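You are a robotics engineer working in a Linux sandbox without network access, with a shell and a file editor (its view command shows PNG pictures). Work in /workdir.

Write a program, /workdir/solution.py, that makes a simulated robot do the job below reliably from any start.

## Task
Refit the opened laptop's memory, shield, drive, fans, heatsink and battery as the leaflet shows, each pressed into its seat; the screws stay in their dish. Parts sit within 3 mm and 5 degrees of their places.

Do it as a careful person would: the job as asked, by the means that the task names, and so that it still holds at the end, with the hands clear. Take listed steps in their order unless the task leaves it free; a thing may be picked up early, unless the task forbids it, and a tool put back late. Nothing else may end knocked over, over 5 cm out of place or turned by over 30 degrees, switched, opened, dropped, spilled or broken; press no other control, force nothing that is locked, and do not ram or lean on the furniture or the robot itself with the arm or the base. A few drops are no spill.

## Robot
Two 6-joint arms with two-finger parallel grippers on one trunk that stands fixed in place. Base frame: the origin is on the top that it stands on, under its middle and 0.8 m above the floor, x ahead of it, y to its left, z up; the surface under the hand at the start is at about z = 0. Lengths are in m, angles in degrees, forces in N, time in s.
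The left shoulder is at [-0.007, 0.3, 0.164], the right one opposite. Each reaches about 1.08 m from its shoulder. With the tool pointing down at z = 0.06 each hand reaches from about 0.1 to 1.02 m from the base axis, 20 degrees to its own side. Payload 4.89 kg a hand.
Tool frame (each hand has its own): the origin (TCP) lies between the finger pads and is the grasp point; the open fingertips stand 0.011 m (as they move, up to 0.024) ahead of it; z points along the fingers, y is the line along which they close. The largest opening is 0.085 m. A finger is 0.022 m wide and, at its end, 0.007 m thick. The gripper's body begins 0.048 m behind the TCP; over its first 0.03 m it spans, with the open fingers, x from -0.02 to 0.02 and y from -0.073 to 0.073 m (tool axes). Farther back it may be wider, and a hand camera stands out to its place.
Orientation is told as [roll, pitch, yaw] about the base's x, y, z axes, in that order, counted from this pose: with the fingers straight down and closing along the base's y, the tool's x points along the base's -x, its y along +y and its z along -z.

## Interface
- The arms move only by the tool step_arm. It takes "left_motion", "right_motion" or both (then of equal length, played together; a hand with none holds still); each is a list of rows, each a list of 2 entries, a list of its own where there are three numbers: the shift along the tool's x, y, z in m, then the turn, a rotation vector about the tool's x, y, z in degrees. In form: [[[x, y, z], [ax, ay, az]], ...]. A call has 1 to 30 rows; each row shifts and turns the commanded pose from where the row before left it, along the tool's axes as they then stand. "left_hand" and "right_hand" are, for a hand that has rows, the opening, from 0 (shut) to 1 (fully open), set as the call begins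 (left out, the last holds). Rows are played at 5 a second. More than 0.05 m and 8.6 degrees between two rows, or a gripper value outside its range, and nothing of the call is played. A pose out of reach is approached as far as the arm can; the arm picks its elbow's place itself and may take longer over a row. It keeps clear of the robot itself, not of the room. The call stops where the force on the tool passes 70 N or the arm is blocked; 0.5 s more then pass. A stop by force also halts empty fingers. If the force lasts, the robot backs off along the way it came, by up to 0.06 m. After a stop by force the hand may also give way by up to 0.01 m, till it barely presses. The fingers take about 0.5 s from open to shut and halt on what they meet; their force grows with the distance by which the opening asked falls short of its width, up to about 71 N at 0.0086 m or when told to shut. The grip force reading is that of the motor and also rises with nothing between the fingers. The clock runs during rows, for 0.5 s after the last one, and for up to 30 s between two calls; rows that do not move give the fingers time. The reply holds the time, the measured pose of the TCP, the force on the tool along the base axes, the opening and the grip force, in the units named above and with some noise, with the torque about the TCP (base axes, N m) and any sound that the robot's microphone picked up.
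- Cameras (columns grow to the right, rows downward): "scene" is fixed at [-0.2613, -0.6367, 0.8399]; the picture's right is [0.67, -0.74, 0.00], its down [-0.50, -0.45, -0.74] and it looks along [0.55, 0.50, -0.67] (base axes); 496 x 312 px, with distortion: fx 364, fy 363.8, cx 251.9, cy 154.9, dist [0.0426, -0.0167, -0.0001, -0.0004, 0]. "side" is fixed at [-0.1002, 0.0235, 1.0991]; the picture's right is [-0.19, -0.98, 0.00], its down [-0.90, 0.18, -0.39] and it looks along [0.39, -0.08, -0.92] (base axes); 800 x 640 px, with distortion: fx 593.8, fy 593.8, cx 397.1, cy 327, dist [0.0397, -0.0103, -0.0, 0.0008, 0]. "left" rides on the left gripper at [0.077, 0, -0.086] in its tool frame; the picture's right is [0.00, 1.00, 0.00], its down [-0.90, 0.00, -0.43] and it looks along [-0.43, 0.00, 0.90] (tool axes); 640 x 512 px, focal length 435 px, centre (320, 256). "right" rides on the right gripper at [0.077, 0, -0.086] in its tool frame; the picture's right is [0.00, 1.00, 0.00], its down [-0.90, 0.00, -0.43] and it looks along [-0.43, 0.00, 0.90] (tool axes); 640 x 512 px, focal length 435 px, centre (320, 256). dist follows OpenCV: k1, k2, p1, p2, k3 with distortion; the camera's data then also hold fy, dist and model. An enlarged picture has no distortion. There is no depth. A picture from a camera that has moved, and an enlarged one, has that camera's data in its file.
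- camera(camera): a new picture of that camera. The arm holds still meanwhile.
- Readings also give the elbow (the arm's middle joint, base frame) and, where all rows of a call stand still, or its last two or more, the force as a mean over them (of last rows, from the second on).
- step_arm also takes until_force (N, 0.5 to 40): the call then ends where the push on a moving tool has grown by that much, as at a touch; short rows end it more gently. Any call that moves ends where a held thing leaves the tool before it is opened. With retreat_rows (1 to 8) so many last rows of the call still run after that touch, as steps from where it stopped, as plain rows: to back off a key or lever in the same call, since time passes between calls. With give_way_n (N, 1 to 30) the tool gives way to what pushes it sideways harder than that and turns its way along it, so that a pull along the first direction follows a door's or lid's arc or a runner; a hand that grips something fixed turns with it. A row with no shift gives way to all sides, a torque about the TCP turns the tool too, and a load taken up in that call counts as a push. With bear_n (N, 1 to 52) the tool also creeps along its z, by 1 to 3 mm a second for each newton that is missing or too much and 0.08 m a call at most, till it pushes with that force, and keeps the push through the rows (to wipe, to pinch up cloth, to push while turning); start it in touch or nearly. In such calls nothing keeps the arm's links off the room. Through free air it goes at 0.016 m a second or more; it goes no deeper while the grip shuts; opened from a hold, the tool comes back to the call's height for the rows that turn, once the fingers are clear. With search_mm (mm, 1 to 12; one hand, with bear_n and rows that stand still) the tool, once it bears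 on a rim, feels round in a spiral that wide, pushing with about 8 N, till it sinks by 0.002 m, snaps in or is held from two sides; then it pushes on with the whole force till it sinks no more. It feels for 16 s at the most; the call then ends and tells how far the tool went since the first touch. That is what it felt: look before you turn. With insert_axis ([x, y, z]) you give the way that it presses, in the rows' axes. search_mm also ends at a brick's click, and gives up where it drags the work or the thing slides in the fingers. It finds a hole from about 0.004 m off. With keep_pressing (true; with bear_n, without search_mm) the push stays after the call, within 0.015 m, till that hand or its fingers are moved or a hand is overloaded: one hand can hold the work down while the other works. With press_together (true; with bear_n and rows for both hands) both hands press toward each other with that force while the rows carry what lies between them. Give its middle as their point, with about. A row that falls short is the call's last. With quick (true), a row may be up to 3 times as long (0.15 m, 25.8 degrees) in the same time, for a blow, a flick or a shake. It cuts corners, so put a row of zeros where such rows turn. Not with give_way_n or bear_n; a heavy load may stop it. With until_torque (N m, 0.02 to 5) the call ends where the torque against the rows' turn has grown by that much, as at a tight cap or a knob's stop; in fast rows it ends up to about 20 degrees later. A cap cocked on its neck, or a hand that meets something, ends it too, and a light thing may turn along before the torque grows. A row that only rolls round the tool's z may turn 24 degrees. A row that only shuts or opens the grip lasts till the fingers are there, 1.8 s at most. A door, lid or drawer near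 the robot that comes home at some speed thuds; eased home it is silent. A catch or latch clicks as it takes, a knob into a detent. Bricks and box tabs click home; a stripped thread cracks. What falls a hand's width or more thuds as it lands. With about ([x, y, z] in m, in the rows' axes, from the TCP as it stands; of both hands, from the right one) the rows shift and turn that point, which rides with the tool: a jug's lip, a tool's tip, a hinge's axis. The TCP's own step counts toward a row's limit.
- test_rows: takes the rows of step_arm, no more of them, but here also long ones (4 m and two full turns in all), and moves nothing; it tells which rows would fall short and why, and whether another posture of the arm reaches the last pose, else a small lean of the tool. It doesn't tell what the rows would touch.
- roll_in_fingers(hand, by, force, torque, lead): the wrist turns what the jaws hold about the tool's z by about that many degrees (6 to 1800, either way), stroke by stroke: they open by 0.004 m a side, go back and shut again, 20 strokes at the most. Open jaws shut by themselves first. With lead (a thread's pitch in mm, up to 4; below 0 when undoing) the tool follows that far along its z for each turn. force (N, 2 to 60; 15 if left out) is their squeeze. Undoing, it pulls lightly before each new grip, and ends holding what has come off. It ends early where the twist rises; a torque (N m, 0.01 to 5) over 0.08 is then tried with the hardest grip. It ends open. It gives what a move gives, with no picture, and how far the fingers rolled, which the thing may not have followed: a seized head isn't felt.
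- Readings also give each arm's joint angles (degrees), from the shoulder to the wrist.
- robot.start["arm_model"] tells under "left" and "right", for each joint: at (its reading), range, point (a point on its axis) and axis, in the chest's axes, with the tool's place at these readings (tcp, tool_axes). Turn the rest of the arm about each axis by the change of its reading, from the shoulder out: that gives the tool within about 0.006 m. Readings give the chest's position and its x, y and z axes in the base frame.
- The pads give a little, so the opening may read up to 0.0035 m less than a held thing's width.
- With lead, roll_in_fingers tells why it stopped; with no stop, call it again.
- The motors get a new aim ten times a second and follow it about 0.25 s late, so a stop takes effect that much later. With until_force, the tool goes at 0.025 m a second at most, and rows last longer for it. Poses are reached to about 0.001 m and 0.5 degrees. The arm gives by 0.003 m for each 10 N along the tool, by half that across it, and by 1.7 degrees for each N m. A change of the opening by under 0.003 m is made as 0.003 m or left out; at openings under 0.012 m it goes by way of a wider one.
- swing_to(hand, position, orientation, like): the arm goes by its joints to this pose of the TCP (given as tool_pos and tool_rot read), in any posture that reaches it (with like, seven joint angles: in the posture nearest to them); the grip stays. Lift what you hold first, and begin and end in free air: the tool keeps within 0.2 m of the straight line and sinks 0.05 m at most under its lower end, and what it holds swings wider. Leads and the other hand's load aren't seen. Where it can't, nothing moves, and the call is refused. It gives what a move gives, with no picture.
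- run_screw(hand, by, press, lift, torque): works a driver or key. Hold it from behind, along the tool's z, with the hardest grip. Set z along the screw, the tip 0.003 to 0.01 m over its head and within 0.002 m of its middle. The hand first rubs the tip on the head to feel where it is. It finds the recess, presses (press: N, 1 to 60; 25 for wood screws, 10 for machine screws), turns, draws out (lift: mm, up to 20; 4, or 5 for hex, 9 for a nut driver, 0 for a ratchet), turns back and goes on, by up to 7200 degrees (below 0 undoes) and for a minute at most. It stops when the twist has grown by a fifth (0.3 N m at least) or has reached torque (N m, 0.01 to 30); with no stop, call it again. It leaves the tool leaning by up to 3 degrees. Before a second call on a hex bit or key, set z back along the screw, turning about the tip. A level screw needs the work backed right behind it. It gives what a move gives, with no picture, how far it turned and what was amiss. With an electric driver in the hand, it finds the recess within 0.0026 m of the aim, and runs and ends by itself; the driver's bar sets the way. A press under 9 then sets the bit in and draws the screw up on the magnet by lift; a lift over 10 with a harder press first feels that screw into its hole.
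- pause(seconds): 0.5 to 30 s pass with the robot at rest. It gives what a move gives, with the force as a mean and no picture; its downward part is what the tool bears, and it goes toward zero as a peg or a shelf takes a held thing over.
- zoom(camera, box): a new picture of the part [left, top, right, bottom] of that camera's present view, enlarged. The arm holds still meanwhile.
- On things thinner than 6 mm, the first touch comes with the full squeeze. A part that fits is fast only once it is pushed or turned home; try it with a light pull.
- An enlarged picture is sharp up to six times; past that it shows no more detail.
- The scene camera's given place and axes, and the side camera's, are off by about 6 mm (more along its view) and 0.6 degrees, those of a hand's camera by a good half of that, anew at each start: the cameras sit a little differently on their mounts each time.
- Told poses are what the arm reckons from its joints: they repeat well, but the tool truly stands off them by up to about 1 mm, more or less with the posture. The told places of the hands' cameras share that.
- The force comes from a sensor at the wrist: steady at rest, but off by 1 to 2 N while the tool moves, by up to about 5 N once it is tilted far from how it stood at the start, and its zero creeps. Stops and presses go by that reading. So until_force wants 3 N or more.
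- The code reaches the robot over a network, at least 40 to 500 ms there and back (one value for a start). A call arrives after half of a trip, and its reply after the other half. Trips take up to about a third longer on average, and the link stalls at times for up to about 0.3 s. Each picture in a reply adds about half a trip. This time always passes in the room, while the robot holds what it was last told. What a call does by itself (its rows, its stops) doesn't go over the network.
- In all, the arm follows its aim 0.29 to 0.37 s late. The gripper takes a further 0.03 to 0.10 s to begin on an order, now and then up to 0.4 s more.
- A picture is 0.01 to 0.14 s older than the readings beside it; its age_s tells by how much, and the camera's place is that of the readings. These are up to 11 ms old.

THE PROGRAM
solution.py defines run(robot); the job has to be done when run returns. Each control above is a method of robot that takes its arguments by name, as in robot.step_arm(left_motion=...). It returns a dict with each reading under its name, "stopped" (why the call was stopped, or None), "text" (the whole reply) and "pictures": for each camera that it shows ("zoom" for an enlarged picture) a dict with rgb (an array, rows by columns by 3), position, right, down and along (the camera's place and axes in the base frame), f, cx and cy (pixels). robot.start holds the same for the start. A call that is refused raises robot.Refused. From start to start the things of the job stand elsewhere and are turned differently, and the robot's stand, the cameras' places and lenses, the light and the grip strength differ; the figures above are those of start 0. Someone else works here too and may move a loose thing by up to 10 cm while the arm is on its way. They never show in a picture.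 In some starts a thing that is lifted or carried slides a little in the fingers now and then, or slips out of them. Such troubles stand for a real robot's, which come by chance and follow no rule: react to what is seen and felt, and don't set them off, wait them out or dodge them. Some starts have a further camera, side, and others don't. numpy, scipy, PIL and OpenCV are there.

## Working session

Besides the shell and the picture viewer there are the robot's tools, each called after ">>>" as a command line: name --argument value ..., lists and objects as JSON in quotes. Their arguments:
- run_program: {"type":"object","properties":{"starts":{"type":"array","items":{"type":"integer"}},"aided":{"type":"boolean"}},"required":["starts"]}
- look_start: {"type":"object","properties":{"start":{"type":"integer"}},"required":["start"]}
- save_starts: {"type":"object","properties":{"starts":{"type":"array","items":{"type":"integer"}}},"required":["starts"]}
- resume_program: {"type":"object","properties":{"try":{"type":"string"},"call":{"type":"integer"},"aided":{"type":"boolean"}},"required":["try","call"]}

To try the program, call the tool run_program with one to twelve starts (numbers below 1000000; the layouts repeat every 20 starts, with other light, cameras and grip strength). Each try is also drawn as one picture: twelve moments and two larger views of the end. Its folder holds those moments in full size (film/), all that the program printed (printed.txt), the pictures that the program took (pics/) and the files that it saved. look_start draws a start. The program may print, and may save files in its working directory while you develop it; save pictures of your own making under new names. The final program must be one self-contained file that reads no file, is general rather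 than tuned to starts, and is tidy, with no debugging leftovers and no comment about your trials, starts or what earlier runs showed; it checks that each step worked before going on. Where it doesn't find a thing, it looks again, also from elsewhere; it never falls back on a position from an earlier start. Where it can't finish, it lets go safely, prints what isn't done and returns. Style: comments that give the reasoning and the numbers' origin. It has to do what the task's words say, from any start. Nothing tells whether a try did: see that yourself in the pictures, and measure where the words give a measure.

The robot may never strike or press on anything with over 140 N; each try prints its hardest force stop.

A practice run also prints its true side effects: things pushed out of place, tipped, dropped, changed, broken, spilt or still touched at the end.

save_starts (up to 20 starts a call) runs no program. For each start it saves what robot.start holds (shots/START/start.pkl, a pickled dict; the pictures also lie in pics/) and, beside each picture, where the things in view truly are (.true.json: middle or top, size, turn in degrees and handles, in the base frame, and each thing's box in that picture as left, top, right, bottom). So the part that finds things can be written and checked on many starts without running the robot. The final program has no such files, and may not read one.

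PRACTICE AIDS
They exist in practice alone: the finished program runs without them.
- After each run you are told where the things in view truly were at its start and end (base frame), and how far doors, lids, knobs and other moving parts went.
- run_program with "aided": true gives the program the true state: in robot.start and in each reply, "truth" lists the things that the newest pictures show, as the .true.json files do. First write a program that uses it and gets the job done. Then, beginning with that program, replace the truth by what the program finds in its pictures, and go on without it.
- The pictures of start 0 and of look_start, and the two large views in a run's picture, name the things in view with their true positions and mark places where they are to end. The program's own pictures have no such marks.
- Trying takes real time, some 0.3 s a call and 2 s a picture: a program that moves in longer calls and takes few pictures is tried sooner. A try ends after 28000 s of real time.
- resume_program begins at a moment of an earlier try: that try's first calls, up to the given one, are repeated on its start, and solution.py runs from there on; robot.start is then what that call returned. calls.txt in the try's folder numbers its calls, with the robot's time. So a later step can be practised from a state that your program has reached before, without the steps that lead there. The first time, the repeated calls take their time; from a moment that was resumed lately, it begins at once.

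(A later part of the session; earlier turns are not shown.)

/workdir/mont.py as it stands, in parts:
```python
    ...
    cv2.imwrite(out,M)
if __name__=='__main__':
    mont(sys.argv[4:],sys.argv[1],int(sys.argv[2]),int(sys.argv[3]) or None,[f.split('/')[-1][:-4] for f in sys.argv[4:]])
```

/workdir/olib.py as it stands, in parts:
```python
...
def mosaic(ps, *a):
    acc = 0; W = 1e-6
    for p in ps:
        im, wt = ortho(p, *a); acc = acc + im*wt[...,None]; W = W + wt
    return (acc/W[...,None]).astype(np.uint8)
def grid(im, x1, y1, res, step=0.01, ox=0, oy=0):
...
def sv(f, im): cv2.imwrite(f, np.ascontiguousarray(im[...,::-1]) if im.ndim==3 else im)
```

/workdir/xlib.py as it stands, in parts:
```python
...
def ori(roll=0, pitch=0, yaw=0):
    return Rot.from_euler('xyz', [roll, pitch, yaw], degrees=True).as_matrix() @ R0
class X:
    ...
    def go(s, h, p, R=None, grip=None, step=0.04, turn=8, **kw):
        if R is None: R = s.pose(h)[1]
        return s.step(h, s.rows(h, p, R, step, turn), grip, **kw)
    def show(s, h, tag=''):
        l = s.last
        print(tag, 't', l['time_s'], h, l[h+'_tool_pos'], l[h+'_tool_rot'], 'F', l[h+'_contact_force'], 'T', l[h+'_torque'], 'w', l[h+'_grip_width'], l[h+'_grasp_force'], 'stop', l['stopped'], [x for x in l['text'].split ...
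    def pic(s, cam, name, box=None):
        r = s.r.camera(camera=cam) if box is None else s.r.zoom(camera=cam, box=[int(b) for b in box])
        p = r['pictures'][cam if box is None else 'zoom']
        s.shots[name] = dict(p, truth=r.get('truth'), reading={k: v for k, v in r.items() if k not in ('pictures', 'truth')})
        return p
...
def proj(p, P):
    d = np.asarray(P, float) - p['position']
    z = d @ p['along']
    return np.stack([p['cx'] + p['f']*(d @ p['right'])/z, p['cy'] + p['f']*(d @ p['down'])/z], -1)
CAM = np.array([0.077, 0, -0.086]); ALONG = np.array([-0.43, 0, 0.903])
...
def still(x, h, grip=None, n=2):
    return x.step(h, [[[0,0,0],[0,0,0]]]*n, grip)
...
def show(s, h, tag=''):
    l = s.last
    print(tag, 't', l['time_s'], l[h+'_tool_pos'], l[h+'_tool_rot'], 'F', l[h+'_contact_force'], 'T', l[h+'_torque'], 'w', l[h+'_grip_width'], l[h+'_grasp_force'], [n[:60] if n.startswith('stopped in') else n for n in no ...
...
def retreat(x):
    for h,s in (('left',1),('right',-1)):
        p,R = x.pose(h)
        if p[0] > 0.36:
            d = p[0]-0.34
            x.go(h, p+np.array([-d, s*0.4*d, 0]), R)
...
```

```bash
cd /workdir; cat >> xlib.py <<'E'
def tiles(x, h, name, k=3, rows=(0,1), cols=(0,1,2)):
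    w, hh = 640/k, 512/k
    x.pic(h, name)
    for i in rows:
        for j in cols:
            x.pic(h, '%s_%d%d'%(name,i,j), [round(j*w), round(i*hh), round((j+1)*w), round((i+1)*hh)])
def aim(P, R, dist, v=170):
    d = ALONG + np.array([-0.903,0,-0.43])*(v-256)/435.1
    d /= np.linalg.norm(d)
    return np.array(P) - R @ (CAM + d*dist)
def safe_go(x, h, p, R, grip=None):
    x.go(h, p, R, grip); x.go(h, p, R); x.show(h)
def save_only(x):
    pickle.dump(x.shots, open('shots.pkl', 'wb'))
E
cat > e6.py <<'E'
def run(robot):
    x = X(robot); h = 'right'
    retreat(x)
    L = np.array([0.35,0.05,0.01])
    views = [('a',(0,14,0),L+[-0.005,0,0],0.335), ('b',(0,-15,0),L,0.33), ('c',(0,14,0),L+[-0.06,0.08,0],0.2), ('d',(0,14,0),L+[-0.06,-0.08,0],0.2),
             ('e',(0,0,90),L+[0,0.05,0],0.27), ('f',(0,0,-90),L+[0,-0.05,0],0.27), ('g',(0,0,-170),L+[-0.06,0,0],0.25), ('g0',(0,0,-90),L+[0,-0.05,0],0.27), ('h',(0,5,0),[0.524,-0.08,0.006],0.25)]
    for n,o,P,d in views:
        R = ori(*o)
        safe_go(x, h, aim(P, R, d), R)
        if n != 'g0': tiles(x, h, n)
    R = ori(0,0,0)
    safe_go(x, h, [0.2,-0.12,0.08], R)
    for w in (1,0.8,0.5,0.25,0):
        still(x, h, w, 4); x.show(h)
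        x.pic(h, 'fing%d'%(w*100))
    save_only(x)
E
cat xlib.py e6.py > solution.py
```

```text
(no output)
```

>>> run_program --starts '[12]'

```text
start 12: the program ran to its end; ended at 58 s after 87 calls; force stops 0; side effects: none; picture: runs/014_start12/film.png
truly, at the start (base frame, m): memory module middle [0.281, 0.48, 0.016], turned -89.0 degrees; memory shield middle [0.216, 0.479, 0.013], turned -89.0 degrees; teal ssd middle [0.251, 0.385, 0.016], turned 1.0 degrees; brown cooling fan middle [0.233, 0.677, 0.018], turned -89.0 degrees; black cooling fan middle [0.239, 0.586, 0.018], turned -89.0 degrees; heatsink middle [0.387, 0.543, 0.016], turned -89.0 degrees; laptop battery middle [0.524, -0.08, 0.005], turned -90.0 degrees; keyboard connector latch middle [0.365, 0.036, 0.012], turned to -0.0 degrees (shut 0.0, open 90.0); touchpad connector latch middle [0.364, 0.074, 0.012], turned to -0.0 degrees (shut 0.0, open 90.0); keyboard ribbon cable middle [0.388, 0.036, 0.009], turned to -0.0 degrees (shut 0.0, open 50.0); touchpad ribbon cable middle [0.388, 0.073, 0.009], turned to -0.0 degrees (shut 0.0, open 50.0); backlight ribbon cable middle [0.376, 0.011, 0.01], turned to -0.0 degrees (shut 0.0, open 50.0); sensor ribbon cable middle [0.377, 0.0, 0.01], turned to -0.0 degrees (shut 0.0, open 50.0); opened laptop middle [0.348, 0.05, 0.012], turned -90.0 degrees; usb board connector latch middle [0.364, -0.029, 0.012], turned to -0.0 degrees (shut 0.0, open 90.0); laptop lid middle [0.349, 0.05, 0.003], turned to -0.0 degrees (shut 0.0, open 135.0)
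truly, at the end (base frame, m): memory module middle [0.281, 0.48, 0.016], turned -89.0 degrees; memory shield middle [0.216, 0.479, 0.013], turned -89.0 degrees; teal ssd middle [0.251, 0.385, 0.016], turned 1.0 degrees; brown cooling fan middle [0.233, 0.677, 0.018], turned -89.0 degrees; black cooling fan middle [0.239, 0.586, 0.018], turned -89.0 degrees; heatsink middle [0.387, 0.543, 0.016], turned -89.0 degrees; laptop battery middle [0.524, -0.08, 0.005], turned -90.0 degrees; opened laptop middle [0.348, 0.05, 0.012], turned -90.0 degrees; keyboard connector latch middle [0.365, 0.036, 0.012], turned to -0.0 degrees (shut 0.0, open 90.0); backlight connector latch middle [0.365, 0.011, 0.012], turned to -0.0 degrees (shut 0.0, open 90.0); sensor connector latch middle [0.365, 0.0, 0.012], turned to -0.0 degrees (shut 0.0, open 90.0); laptop lid middle [0.349, 0.05, 0.003], turned to -0.0 degrees (shut 0.0, open 135.0); touchpad connector latch middle [0.364, 0.074, 0.012], turned to -0.0 degrees (shut 0.0, open 90.0); backlight ribbon cable middle [0.376, 0.011, 0.01], turned to -0.0 degrees (shut 0.0, open 50.0); sensor ribbon cable middle [0.377, 0.0, 0.01], turned to -0.0 degrees (shut 0.0, open 50.0); usb board connector latch middle [0.364, -0.029, 0.012], turned to -0.0 degrees (shut 0.0, open 90.0)
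truly, parts that move: keyboard connector latch turns from 0 (shut) to 90 (open) degrees: -0 at the start, -0 to -0 on the way, -0 at the end; touchpad connector latch turns from 0 (shut) to 90 (open) degrees: -0 at the start, -0 to -0 on the way, -0 at the end; keyboard ribbon cable turns from 0 (shut) to 50 (open) degrees: -0 at the start, -0 to -0 on the way, -0 at the end; touchpad ribbon cable turns from 0 (shut) to 50 (open) degrees: -0 at the start, -0 to -0 on the way, -0 at the end; backlight ribbon cable turns from 0 (shut) to 50 (open) degrees: -0 at the start, -0 to -0 on the way, -0 at the end; sensor ribbon cable turns from 0 (shut) to 50 (open) degrees: -0 at the start, -0 to -0 on the way, -0 at the end; usb board connector latch turns from 0 (shut) to 90 (open) degrees: -0 at the start, -0 to -0 on the way, -0 at the end; laptop lid turns from 0 (shut) to 135 (open) degrees: -0 at the start, -0 to -0 on the way, -0 at the end
 t 3.7 [0.3961, 0.0496, 0.243] [0.2, 13.7, 0.1] F [-0.9, 0.5, -0.8] T [-0.08, -0.09, 0.04] w 0.0851 0.1 []
 t 8.4 [0.2852, 0.0504, 0.2341] [-0.2, -14.8, -0.3] F [0.8, 0.6, 0.9] T [-0.08, 0.12, -0.04] w 0.0851 0.1 []
 t 13.1 [0.3426, 0.1301, 0.1087] [0.0, 13.8, 0.2] F [-0.3, 0.0, -1.1] T [-0.01, 0.0, 0.0] w 0.0851 0.1 []
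 t 18.2 [0.343, -0.03, 0.1077] [0.2, 14.2, -0.1] F [-1.0, 0.7, -1.0] T [-0.11, -0.09, 0.03] w 0.0851 0.0 []
 t 24.8 [0.3497, 0.111, 0.1852] [-0.1, 0.2, 90.1] F [0.0, 0.0, -0.1] T [-0.01, -0.01, 0.0] w 0.0851 0.2 []
 t 32.1 [0.3487, 0.0245, 0.1853] [0.0, 0.0, -142.3] F [0.1, 0.3, -0.2] T [-0.03, 0.02, 0.0] w 0.0851 0.0 []
 t 36.9 [0.2749, 0.0474, 0.1658] [-0.3, -0.1, -169.7] F [0.1, 0.2, -0.1] T [-0.04, 0.01, 0.01] w 0.0851 0.0 []
 t 41.8 [0.3037, 0.0256, 0.1742] [0.3, -0.1, -138.6] F [-0.4, 0.2, -0.2] T [-0.03, -0.05, -0.01] w 0.0851 0.0 []
 t 43.9 [0.3036, 0.0266, 0.1743] [0.7, 0.2, -138.1] F [-0.3, 0.2, -0.2] T [-0.04, -0.03, 0.0] w 0.0851 0.2 []
 t 48.0 [0.3016, 0.027, 0.1731] [0.7, 0.2, -138.1] F [0.1, 0.3, 0.2] T [-0.04, 0.02, 0.0] w 0.0851 0.2 []
 t 49.6 [0.3017, 0.027, 0.173] [0.7, 0.2, -138.1] F [0.0, 0.4, 0.2] T [-0.05, 0.02, -0.01] w 0.0851 0.0 []
 t 51.8 [0.3017, 0.027, 0.173] [0.7, 0.2, -137.6] F [-0.2, 0.3, 0.3] T [-0.04, -0.02, 0.0] w 0.068 0.1 []
 t 53.9 [0.3017, 0.027, 0.173] [0.7, 0.2, -137.6] F [-0.1, 0.2, 0.3] T [0.0, -0.01, -0.01] w 0.0419 0.0 []
 t 56.0 [0.3017, 0.027, 0.1729] [0.7, 0.2, -137.6] F [0.0, 0.0, 0.4] T [0.0, 0.01, -0.01] w 0.0211 0.1 []
 t 58.1 [0.3017, 0.027, 0.1729] [0.7, 0.2, -137.6] F [0.0, 0.3, 0.2] T [-0.03, 0.0, 0.0] w 0.0 47.7 []
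```

```bash
cd /workdir; cat > e7.py <<'E'
def run(robot):
    x = X(robot); h = 'left'
    retreat(x)
    L = np.array([0.265,0.175,0.015])
    views = [('a',(0,14,0),L,0.335), ('b',(0,-10,0),L+[0.06,0,0],0.3), ('c',(0,14,0),[0.2,0.08,0.015],0.2), ('d',(0,20,0),[0.195,0.27,0.02],0.2), ('i',(0,14,0),[0.335,0.18,0.02],0.28),
             ('e',(0,0,90),L+[0,-0.02,0],0.27), ('f',(0,0,-90),L+[0.03,-0.05,0],0.27), ('g',(0,0,-170),L+[-0.04,-0.03,0],0.25)]
    for n,o,P,d in views:
        R = ori(*o)
        if n == 'f': x.go(h, [0.3,0.12,0.2], ori())
        safe_go(x, h, aim(P, R, d), R)
        tiles(x, h, n)
    save_only(x)
E
cat xlib.py e7.py > solution.py
```

```text
(no output)
```

>>> run_program --starts '[4]'

```text
start 4: the program ran to its end; ended at 43 s after 75 calls; force stops 0; side effects: none; picture: runs/015_start4/film.png
truly, at the start (base frame, m): memory module middle [0.235, 0.12, 0.016], turned -90.0 degrees; memory shield middle [0.17, 0.12, 0.013], turned -90.0 degrees; teal ssd middle [0.203, 0.025, 0.016], turned 0.0 degrees; brown cooling fan middle [0.191, 0.317, 0.018], turned -90.0 degrees; black cooling fan middle [0.195, 0.227, 0.018], turned -90.0 degrees; heatsink middle [0.342, 0.181, 0.016], turned -90.0 degrees; laptop battery middle [0.474, -0.43, 0.005], turned -90.0 degrees; keyboard ribbon cable middle [0.338, -0.314, 0.009], turned to -0.0 degrees (shut 0.0, open 50.0); sensor ribbon cable middle [0.327, -0.35, 0.01], turned to -0.0 degrees (shut 0.0, open 50.0); backlight ribbon cable middle [0.326, -0.339, 0.01], turned to -0.0 degrees (shut 0.0, open 50.0); usb board ribbon cable middle [0.331, -0.38, 0.009], turned to -0.0 degrees (shut 0.0, open 50.0); red antenna lead middle [0.362, -0.503, 0.045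], turned to 150.0 degrees (shut 0.0, open 150.0); touchpad ribbon cable middle [0.338, -0.276, 0.009], turned to -0.0 degrees (shut 0.0, open 50.0); keyboard connector latch middle [0.314, -0.314, 0.012], turned to -0.0 degrees (shut 0.0, open 90.0); laptop lid middle [0.299, -0.3, 0.003], turned to -0.0 degrees (shut 0.0, open 135.0); opened laptop middle [0.298, -0.3, 0.012], turned -90.0 degrees
truly, at the end (base frame, m): memory module middle [0.235, 0.12, 0.016], turned -90.0 degrees; memory shield middle [0.17, 0.12, 0.013], turned -90.0 degrees; teal ssd middle [0.203, 0.025, 0.016], turned 0.0 degrees; brown cooling fan middle [0.191, 0.317, 0.018], turned -90.0 degrees; black cooling fan middle [0.195, 0.227, 0.018], turned -90.0 degrees; heatsink middle [0.342, 0.181, 0.016], turned -90.0 degrees; laptop battery middle [0.474, -0.43, 0.005], turned -90.0 degrees; right fan wheel middle [0.203, 0.22, 0.018], turned to -0.0 degrees (shut 0.0, open 360.0); laptop parts rest middle [0.265, 0.175, 0.008], turned -90.0 degrees; red antenna lead middle [0.362, -0.503, 0.045], turned to 150.0 degrees (shut 0.0, open 150.0); left fan wheel middle [0.203, 0.32, 0.018], turned to 0.0 degrees (shut 0.0, open 360.0); usb board connector latch middle [0.314, -0.379, 0.012], turned to -0.0 degrees (shut 0.0, open 90.0); usb board ribbon cable middle [0.331, -0.38, 0.009], turned to -0.0 degrees (shut 0.0, open 50.0); sensor connector latch middle [0.315, -0.35, 0.012], turned to -0.0 degrees (shut 0.0, open 90.0); sensor ribbon cable middle [0.327, -0.35, 0.01], turned to -0.0 degrees (shut 0.0, open 50.0); backlight connector latch middle [0.315, -0.339, 0.012], turned to -0.0 degrees (shut 0.0, open 90.0)
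truly, parts that move: keyboard ribbon cable turns from 0 (shut) to 50 (open) degrees: -0 at the start, -0 to -0 on the way, -0 at the end; sensor ribbon cable turns from 0 (shut) to 50 (open) degrees: -0 at the start, -0 to -0 on the way, -0 at the end; backlight ribbon cable turns from 0 (shut) to 50 (open) degrees: -0 at the start, -0 to -0 on the way, -0 at the end; usb board ribbon cable turns from 0 (shut) to 50 (open) degrees: -0 at the start, -0 to -0 on the way, -0 at the end; red antenna lead turns from 0 (shut) to 150 (open) degrees: 150 at the start, 150 to 150 on the way, 150 at the end; touchpad ribbon cable turns from 0 (shut) to 50 (open) degrees: -0 at the start, -0 to -0 on the way, -0 at the end; keyboard connector latch turns from 0 (shut) to 90 (open) degrees: -0 at the start, -0 to -0 on the way, -0 at the end; laptop lid turns from 0 (shut) to 135 (open) degrees: -0 at the start, -0 to -0 on the way, -0 at the end
 t 4.8 [0.3176, 0.175, 0.2485] [0.1, 14.1, -0.1] F [0.5, -1.1, 0.4] T [0.19, 0.06, -0.04] w 0.0853 0.1 []
 t 8.7 [0.2924, 0.1742, 0.2166] [0.3, -9.9, -0.1] F [0.2, -0.6, -0.3] T [0.05, 0.01, 0.01] w 0.0853 0.0 []
 t 12.7 [0.2532, 0.0797, 0.1135] [0.0, 14.1, -0.1] F [0.4, 0.0, 0.0] T [0.03, 0.06, -0.01] w 0.0853 0.0 []
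 t 16.8 [0.2581, 0.2697, 0.1119] [0.3, 20.3, -0.1] F [1.3, -0.8, 0.1] T [0.13, 0.19, -0.04] w 0.0853 0.0 []
 t 21.3 [0.388, 0.1809, 0.1973] [-0.1, 13.9, -0.3] F [0.7, -0.2, 0.3] T [0.06, 0.11, 0.0] w 0.0853 0.0 []
 t 26.9 [0.2646, 0.1649, 0.1904] [0.3, 0.0, 90.0] F [0.3, -0.3, 0.0] T [0.03, 0.06, 0.01] w 0.0853 0.1 []
 t 35.7 [0.2943, 0.1145, 0.1907] [0.0, -0.2, -89.9] F [0.8, -0.5, -0.3] T [0.07, 0.11, 0.0] w 0.0853 0.1 []
 t 41.0 [0.2092, 0.1421, 0.1716] [-0.1, 0.1, -169.8] F [0.7, -0.3, -0.8] T [0.06, 0.11, 0.0] w 0.0853 0.1 []
```

```bash
cd /workdir; cat > ba.py <<'E'
from olib import *
from scipy.optimize import least_squares
from scipy.spatial import cKDTree
import sys
def camR(p):
    M = np.stack([p['right'],p['down'],p['along']],1); u,_,vt=np.linalg.svd(M); return u@vt
def fix(p, c, d=np.zeros(6)):
    R = camR(p); q = dict(p)
    q['position'] = p['position'] + R@c[:3] + d[:3]
    R = Rot.from_rotvec(d[3:]).as_matrix()@R@Rot.from_rotvec(c[3:]).as_matrix()
    q['right'],q['down'],q['along'] = R.T
    return q
def ba(path, views, z0):
    S = pickle.load(open(path,'rb')); sift = cv2.SIFT_create(contrastThreshold=0.02, enable_precise_upscale=True)
    F = {}
    for v in views:
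        N=[];D=[]
        for k,p in S.items():
            if not k.startswith(v+'_'): continue
            kp,de = sift.detectAndCompute(cv2.cvtColor(p['rgb'],cv2.COLOR_RGB2GRAY),None)
            if de is None: continue
            uv=np.array([q.pt for q in kp])+.5; ok=np.array([q.size<12 for q in kp])
            N.append(((uv-[p['cx'],p['cy']])/p['f'])[ok]);D.append(de[ok])
        N=np.vstack(N);D=np.vstack(D);p=S[v+'_00']
        d=np.c_[N,np.ones(len(N))]@camR(p).T; G=p['position']+d*((z0-p['position'][2])/d[:,2])[:,None]
        F[v]=(N,D,G,p)
    M=[]
    for i,a in enumerate(views):
        for j,b in enumerate(views):
            if j<=i: continue
            m=cv2.BFMatcher().knnMatch(F[a][1],F[b][1],k=2)
            m=[q[0] for q in m if q[0].distance<0.7*q[1].distance and np.linalg.norm(F[a][2][q[0].queryIdx]-F[b][2][q[0].trainIdx])<0.02]
            if len(m)>10: M.append((i,j,F[a][0][[q.queryIdx for q in m]],F[b][0][[q.trainIdx for q in m]]))
    print([(i,j,len(a)) for i,j,a,b in M])
    def geo(x):
        cams=[fix(F[v][3],x[:6],x[6+6*i:12+6*i]) for i,v in enumerate(views)]; r=[];P=[]
        for i,j,a,b in M:
            da=np.c_[a,np.ones(len(a))]@camR(cams[i]).T; db=np.c_[b,np.ones(len(b))]@camR(cams[j]).T
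            n=np.cross(da,db); nn=np.linalg.norm(n,axis=1); t=cams[j]['position']-cams[i]['position']
            r.append(n@t/nn); s=np.einsum('ij,ij->i',np.cross(t,db),n)/nn**2; P.append(np.c_[cams[i]['position']+da*s[:,None], nn])
        return np.concatenate(r),np.vstack(P)
    def res(x):
        return np.r_[geo(x)[0]/1e-4*0.3, (x[6:].reshape(-1,6)/np.array([3e-4]*3+[7e-4]*3)).ravel()*0.1]
    x=np.zeros(6+6*len(views))
    for fs in (10,1,0.2): x=least_squares(res,x,loss='cauchy',f_scale=fs,x_scale=1e-3).x
    r,P=geo(x); print('cal',x[:3]*1e3,np.degrees(x[3:6]),'med res mm',np.median(abs(r))*1e3)
    print(np.c_[x[6:].reshape(-1,6)[:,:3]*1e3,np.degrees(x[6:].reshape(-1,6)[:,3:])])
    out={k:fix(p,x[:6],x[6+6*views.index(k.split('_')[0]):][:6]) for k,p in S.items() if k.split('_')[0] in views}
    return out,P[(abs(r)<1e-4)&(P[:,3]>0.25)][:,:3],x
if __name__=='__main__':
    pickle.dump(ba('runs/014_start12/shots.pkl',list('abcdefg'),0.009),open('ba_lap.pkl','wb'))
    pickle.dump(ba('runs/015_start4/shots.pkl',list('abcdiefg'),0.017),open('ba_parts.pkl','wb'))
E
time python3 ba.py
```

```text
[(0, 1, 1242), (0, 2, 1040), (0, 3, 1107), (0, 4, 1405), (0, 5, 1225), (0, 6, 1196), (1, 2, 937), (1, 3, 1012), (1, 4, 735), (1, 5, 574), (1, 6, 632), (2, 3, 1246), (2, 4, 1067), (2, 5, 685), (2, 6, 913), (3, 4, 941), (3, 5, 679), (3, 6, 990), (4, 5, 1188), (4, 6, 1482), (5, 6, 2008)]
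cal [  5.7284  60.0967 -78.9154] [ -0.4608  11.122  -24.6605] med res mm 2.1087932841513777e-06
[[-52.7002   0.1387 -65.8422  -0.      -0.       0.    ]
 [148.1441  -2.7491 -28.2338   0.       0.       0.    ]
 [  0.352  -80.9828  68.4478  -0.      -0.       0.    ]
 [ -1.1883  79.4416  69.3233  -0.       0.       0.    ]
 [-11.7802  -0.0273   0.0718  -0.       0.      -0.    ]
 [-65.0447  -0.0795  -0.0824  -0.      -0.      -0.    ]
 [  0.02     3.5468  20.1046   0.      -0.      -0.    ]]
[(0, 1, 91), (0, 2, 144), (0, 3, 68), (0, 4, 58), (0, 5, 98), (0, 6, 165), (0, 7, 151), (1, 2, 60), (1, 3, 55), (1, 4, 56), (1, 5, 78), (1, 6, 87), (1, 7, 82), (2, 3, 86), (2, 5, 130), (2, 6, 113), (2, 7, 131), (3, 5, 87), (3, 6, 48), (3, 7, 71), (4, 6, 80), (4, 7, 68), (5, 6, 102), (5, 7, 139), (6, 7, 196)]
cal [-15.7439  58.3284  49.492 ] [ -4.0597 -22.4368  68.7476] med res mm 1.027344874019158e-05
[[ -52.5707   -0.4564  -56.4436   -0.        0.        0.    ]
 [   0.0799    0.5979  -24.731     0.       -0.        0.    ]
 [  11.9094   94.0787   77.8062    0.       -0.        0.    ]
 [   0.0257  -95.2407   81.7145    0.       -0.       -0.    ]
 [-122.5333   -7.0549   -5.6333   -0.       -0.       -0.    ]
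 [  -2.3064   -3.6433    0.2551   -0.        0.        0.    ]
 [   0.0164   40.7929   -0.1731    0.       -0.       -0.    ]
 [  69.3009    0.1334   19.0413    0.       -0.       -0.    ]]
real	0m54.233s
user	1m32.404s
sys	0m1.321s
```

```bash
cd /workdir; python3 - <<'E'
s=open('ba.py').read()
s=s.replace("""        return np.r_[geo(x)[0]/1e-4*0.3, (x[6:].reshape(-1,6)/np.array([3e-4]*3+[7e-4]*3)).ravel()*0.1]
""","""        r=geo(x)[0]/fs
        return np.r_[np.sign(r)*np.sqrt(np.log1p(r*r))*0.3, (x[6:].reshape(-1,6)/np.array([2e-4]*3+[4e-4]*3)).ravel()]
""").replace("for fs in (10,1,0.2): x=least_squares(res,x,loss='cauchy',f_scale=fs,x_scale=1e-3).x","for fs in (3e-3,5e-4,1e-4): x=least_squares(res,x,x_scale=1e-3,max_nfev=25).x")
open('ba.py','w').write(s)
E
time python3 ba.py | grep -v '^\[(0'
```

```text
cal [ 1.8562 -4.3292 -1.1744] [-0.1094  0.0103 -0.128 ] med res mm 0.02974958721157792
[[-0.0829  0.0332 -0.1455  0.0004  0.0018  0.0024]
 [ 0.0185  0.1558 -0.2077  0.0068  0.0026 -0.0126]
 [-0.0161 -0.0998 -0.1956  0.0042 -0.0011  0.0038]
 [ 0.0395 -0.0987 -0.0442 -0.0115 -0.0007  0.0078]
 [-0.0153  0.0285  0.1069  0.0013  0.0134 -0.005 ]
 [-0.0492 -0.0923  0.1877 -0.0036  0.0031  0.0071]
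 [ 0.1037  0.0759  0.2983  0.0082 -0.002  -0.0002]]
cal [0.0144 3.1635 1.8903] [ 0.3435 -0.0562 -0.1177] med res mm 0.04168764417943453
[[-0.0352  0.1317  0.0262  0.008   0.002  -0.0018]
 [ 0.0557  0.1148 -0.101   0.0099 -0.0002  0.0023]
 [-0.0063 -0.0205 -0.1717 -0.0023  0.0001  0.0105]
 [ 0.0732 -0.0564  0.0305 -0.0038 -0.0037  0.0015]
 [-0.0264 -0.1631  0.0958 -0.0135  0.0027  0.0017]
 [-0.0341 -0.0134  0.0526 -0.0004  0.0038 -0.0026]
 [-0.048   0.0103 -0.016   0.0018 -0.001  -0.0045]
 [ 0.0207 -0.0033  0.0836  0.0001  0.0031 -0.0018]]
real	0m36.163s
user	1m3.903s
sys	0m1.219s
```

```bash
cd /workdir; cat > hm.py <<'E'
from olib import *
import matplotlib
E
python3 -c "import matplotlib" 2>&1; python3 - <<'E'
from olib import *
C,P,x=pickle.load(open('ba_lap.pkl','rb'))
P=P-[0.35,0.05,0]
def med(n,x0,x1,y0,y1):
    m=(P[:,0]>x0/1e3)&(P[:,0]<x1/1e3)&(P[:,1]>y0/1e3)&(P[:,1]<y1/1e3)
    print(n,m.sum(),np.percentile(P[m,2]*1e3,[15,50,85]) if m.sum() else '')
med('board mid',-20,10,-70,-10);med('board near L',-120,-100,45,65);med('board near R',-110,-95,-85,-50);med('ssd bed',-120,-100,-40,30);med('mem bed',-88,-55,-5,65)
med('cpu',-40,-20,18,50);med('gpu',-68,-45,-58,-35);med('touch pcb',62,86,0,100);med('kbd cable',25,60,-28,0);med('label',38,52,-155,-90);med('hingeL',-112,-100,110,150);med('hingeR',-112,-98,-155,-120)
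med('far rim',112,126,-150,150);med('KR',100,110,-120,-88);med('QC',50,62,-85,-62);med('bracket',14,32,132,160)
m=mosaic([C['a_%d%d'%(i,j)] for i in range(2) for j in range(3)],0.21,0.49,-0.14,0.24,0.0095,0.0002)
sv('v/a.png',grid(m,0.49,0.24,0.0002,ox=0.35,oy=0.05))
E
```

```text
Traceback (most recent call last):
  File "<string>", line 1, in <module>
    import matplotlib
ModuleNotFoundError: No module named 'matplotlib'
board mid 1572 [ 9.8812 10.1979 10.3938]
board near L 286 [ 9.9939 10.1755 10.4349]
board near R 227 [10.0233 10.2025 10.2854]
ssd bed 3542 [9.686  9.7651 9.841 ]
mem bed 3362 [9.6901 9.7733 9.8561]
cpu 181 [10.8121 10.8849 11.0777]
gpu 76 [10.8177 10.8866 11.1537]
touch pcb 215 [8.2258 8.4108 8.6406]
kbd cable 281 [8.5794 8.7441 8.981 ]
label 61 [8.3508 8.5718 8.7619]
hingeL 20 [11.5609 11.8274 12.4216]
hingeR 15 [ 9.9996 10.3792 11.5269]
far rim 4 [11.1427 11.3911 12.5058]
KR 18 [7.8852 8.1189 8.2443]
QC 15 [7.8518 8.0288 8.2051]
bracket 0 
```

View /workdir/v/a.png

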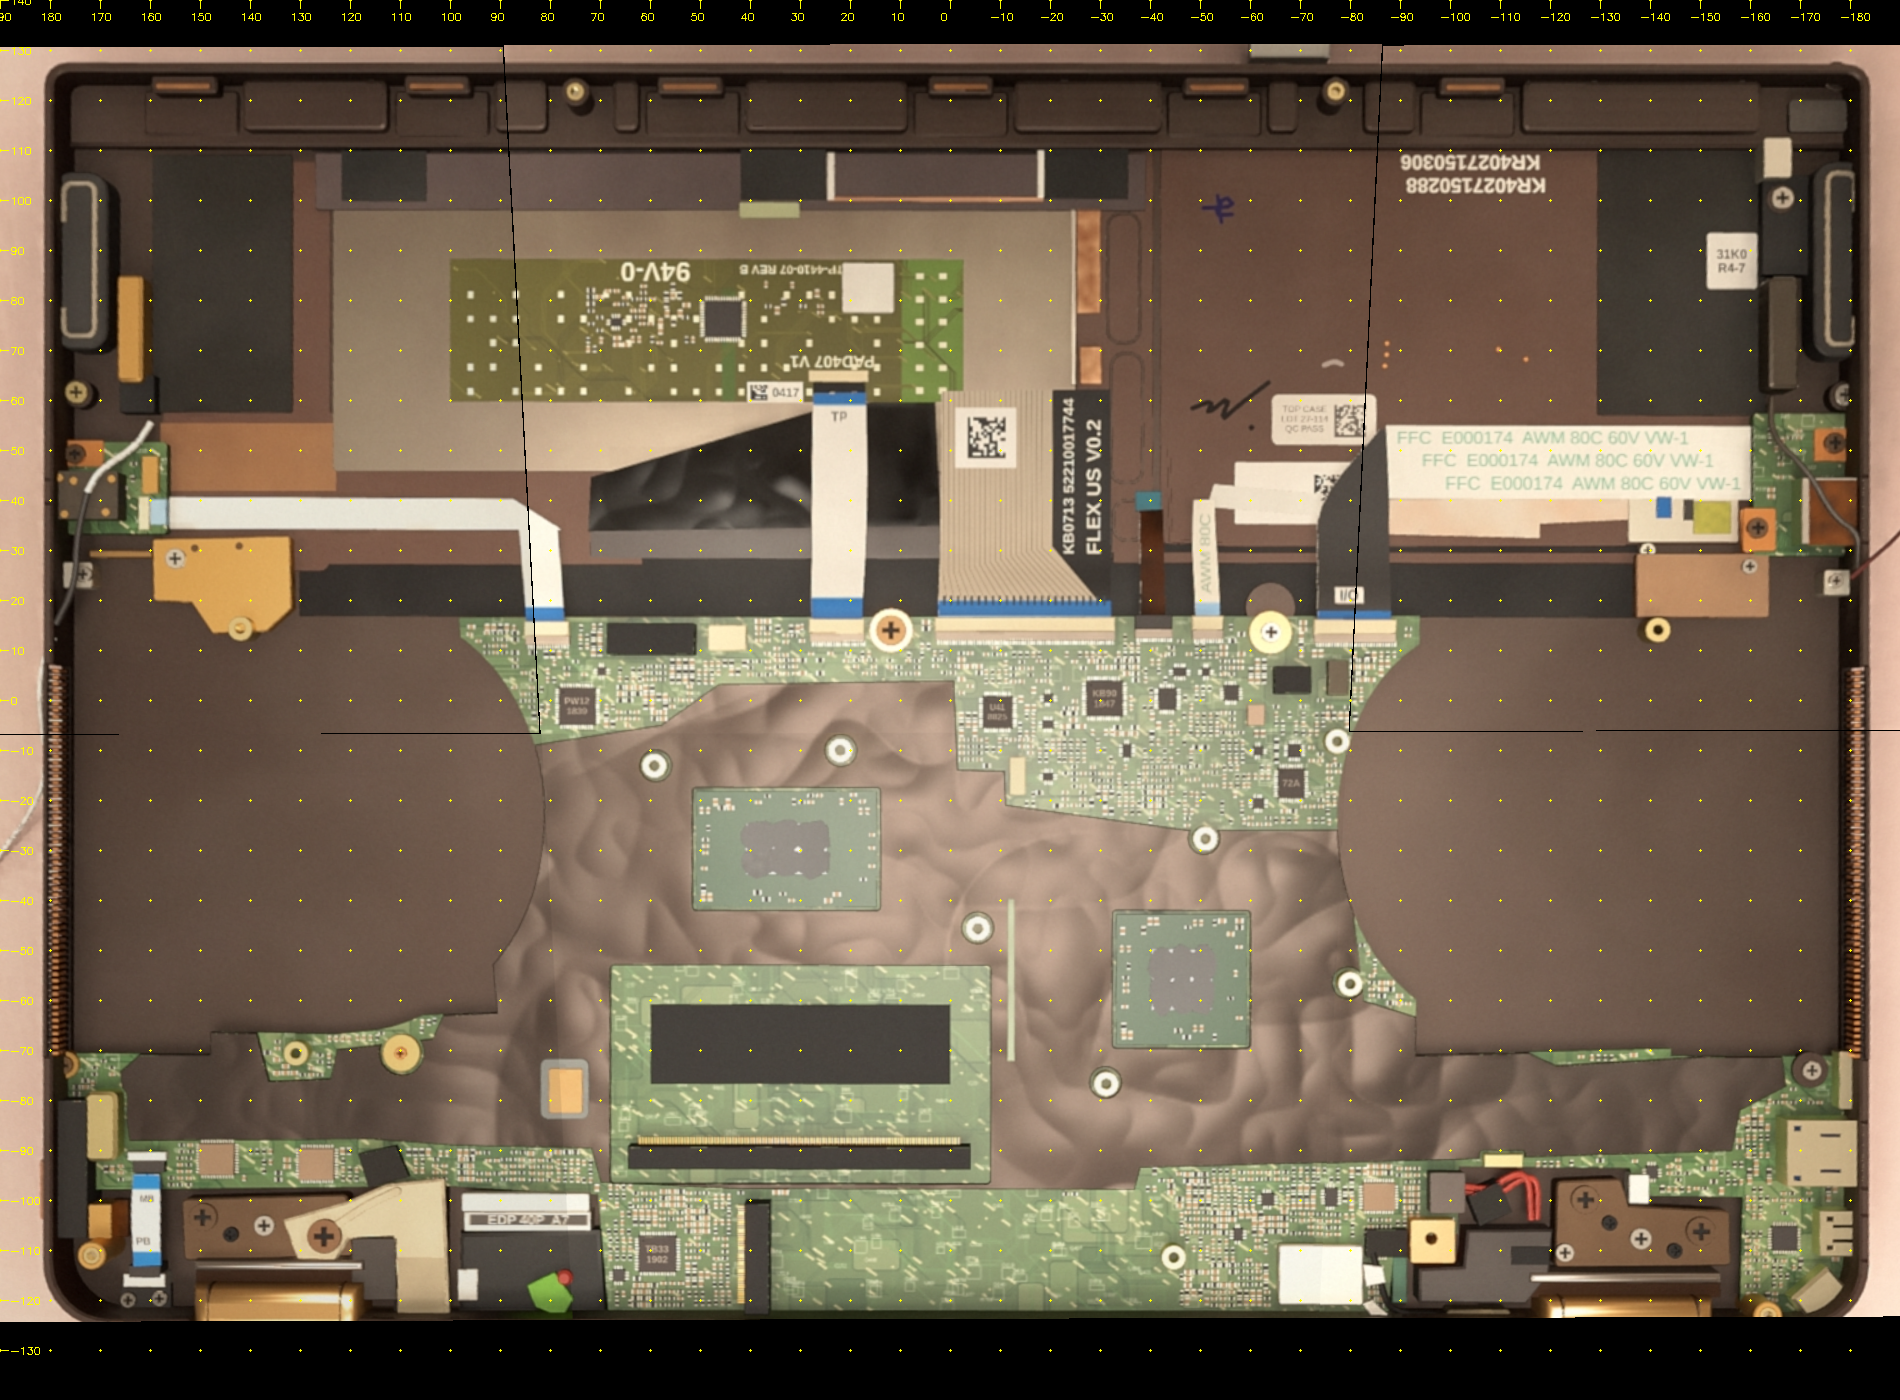

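```bash
cd /workdir; python3 - <<'E'
from olib import *
C,P,x=pickle.load(open('ba_parts.pkl','rb'))
def med(n,x0,x1,y0,y1):
    m=(P[:,0]>x0/1e3)&(P[:,0]<x1/1e3)&(P[:,1]>y0/1e3)&(P[:,1]<y1/1e3)
    print(n,m.sum(),np.percentile(P[m,2]*1e3,[15,50,85]) if m.sum() else '')
med('mem pcb',222,229,88,152);med('mem pcb2',244,249,88,152);med('mem label',232,242,108,146);med('ssd',165,242,15,35);med('shield',150,190,85,155)
med('fanbl hub',193,213,210,230);med('fanbl text',160,180,195,215);med('fanbr hub',193,213,310,330);med('hs label',288,302,45,100);med('hs mid',330,380,150,240);med('hs other',290,380,100,150)
def T(v): return [C[v+'_%d%d'%(i,j)] for i in range(2) for j in range(3)]
m=mosaic(T('c'),0.14,0.26,0.0,0.17,0.0163,0.0001)
sv('v/a.png',grid(m,0.26,0.17,0.0001,0.005))
m=mosaic(T('d'),0.135,0.245,0.18,0.365,0.021,0.0001)
sv('v/b.png',grid(m,0.245,0.365,0.0001,0.005))
m=mosaic(T('i'),0.275,0.405,-0.005,0.365,0.017,0.0002)
sv('v/c.png',grid(m,0.405,0.365,0.0002))
E
```

```text
mem pcb 45 [17.3491 17.466  17.5873]
mem pcb2 16 [17.4003 17.4792 17.5745]
mem label 832 [18.3391 18.4279 18.5233]
ssd 45 [17.5491 17.6563 17.7737]
shield 109 [15.8785 15.9892 16.081 ]
fanbl hub 0 
fanbl text 11 [21.4257 21.5624 21.8914]
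fanbr hub 0 
hs label 166 [21.7607 22.0748 22.3524]
hs mid 4 [16.6315 17.8886 18.5944]
hs other 0 
```

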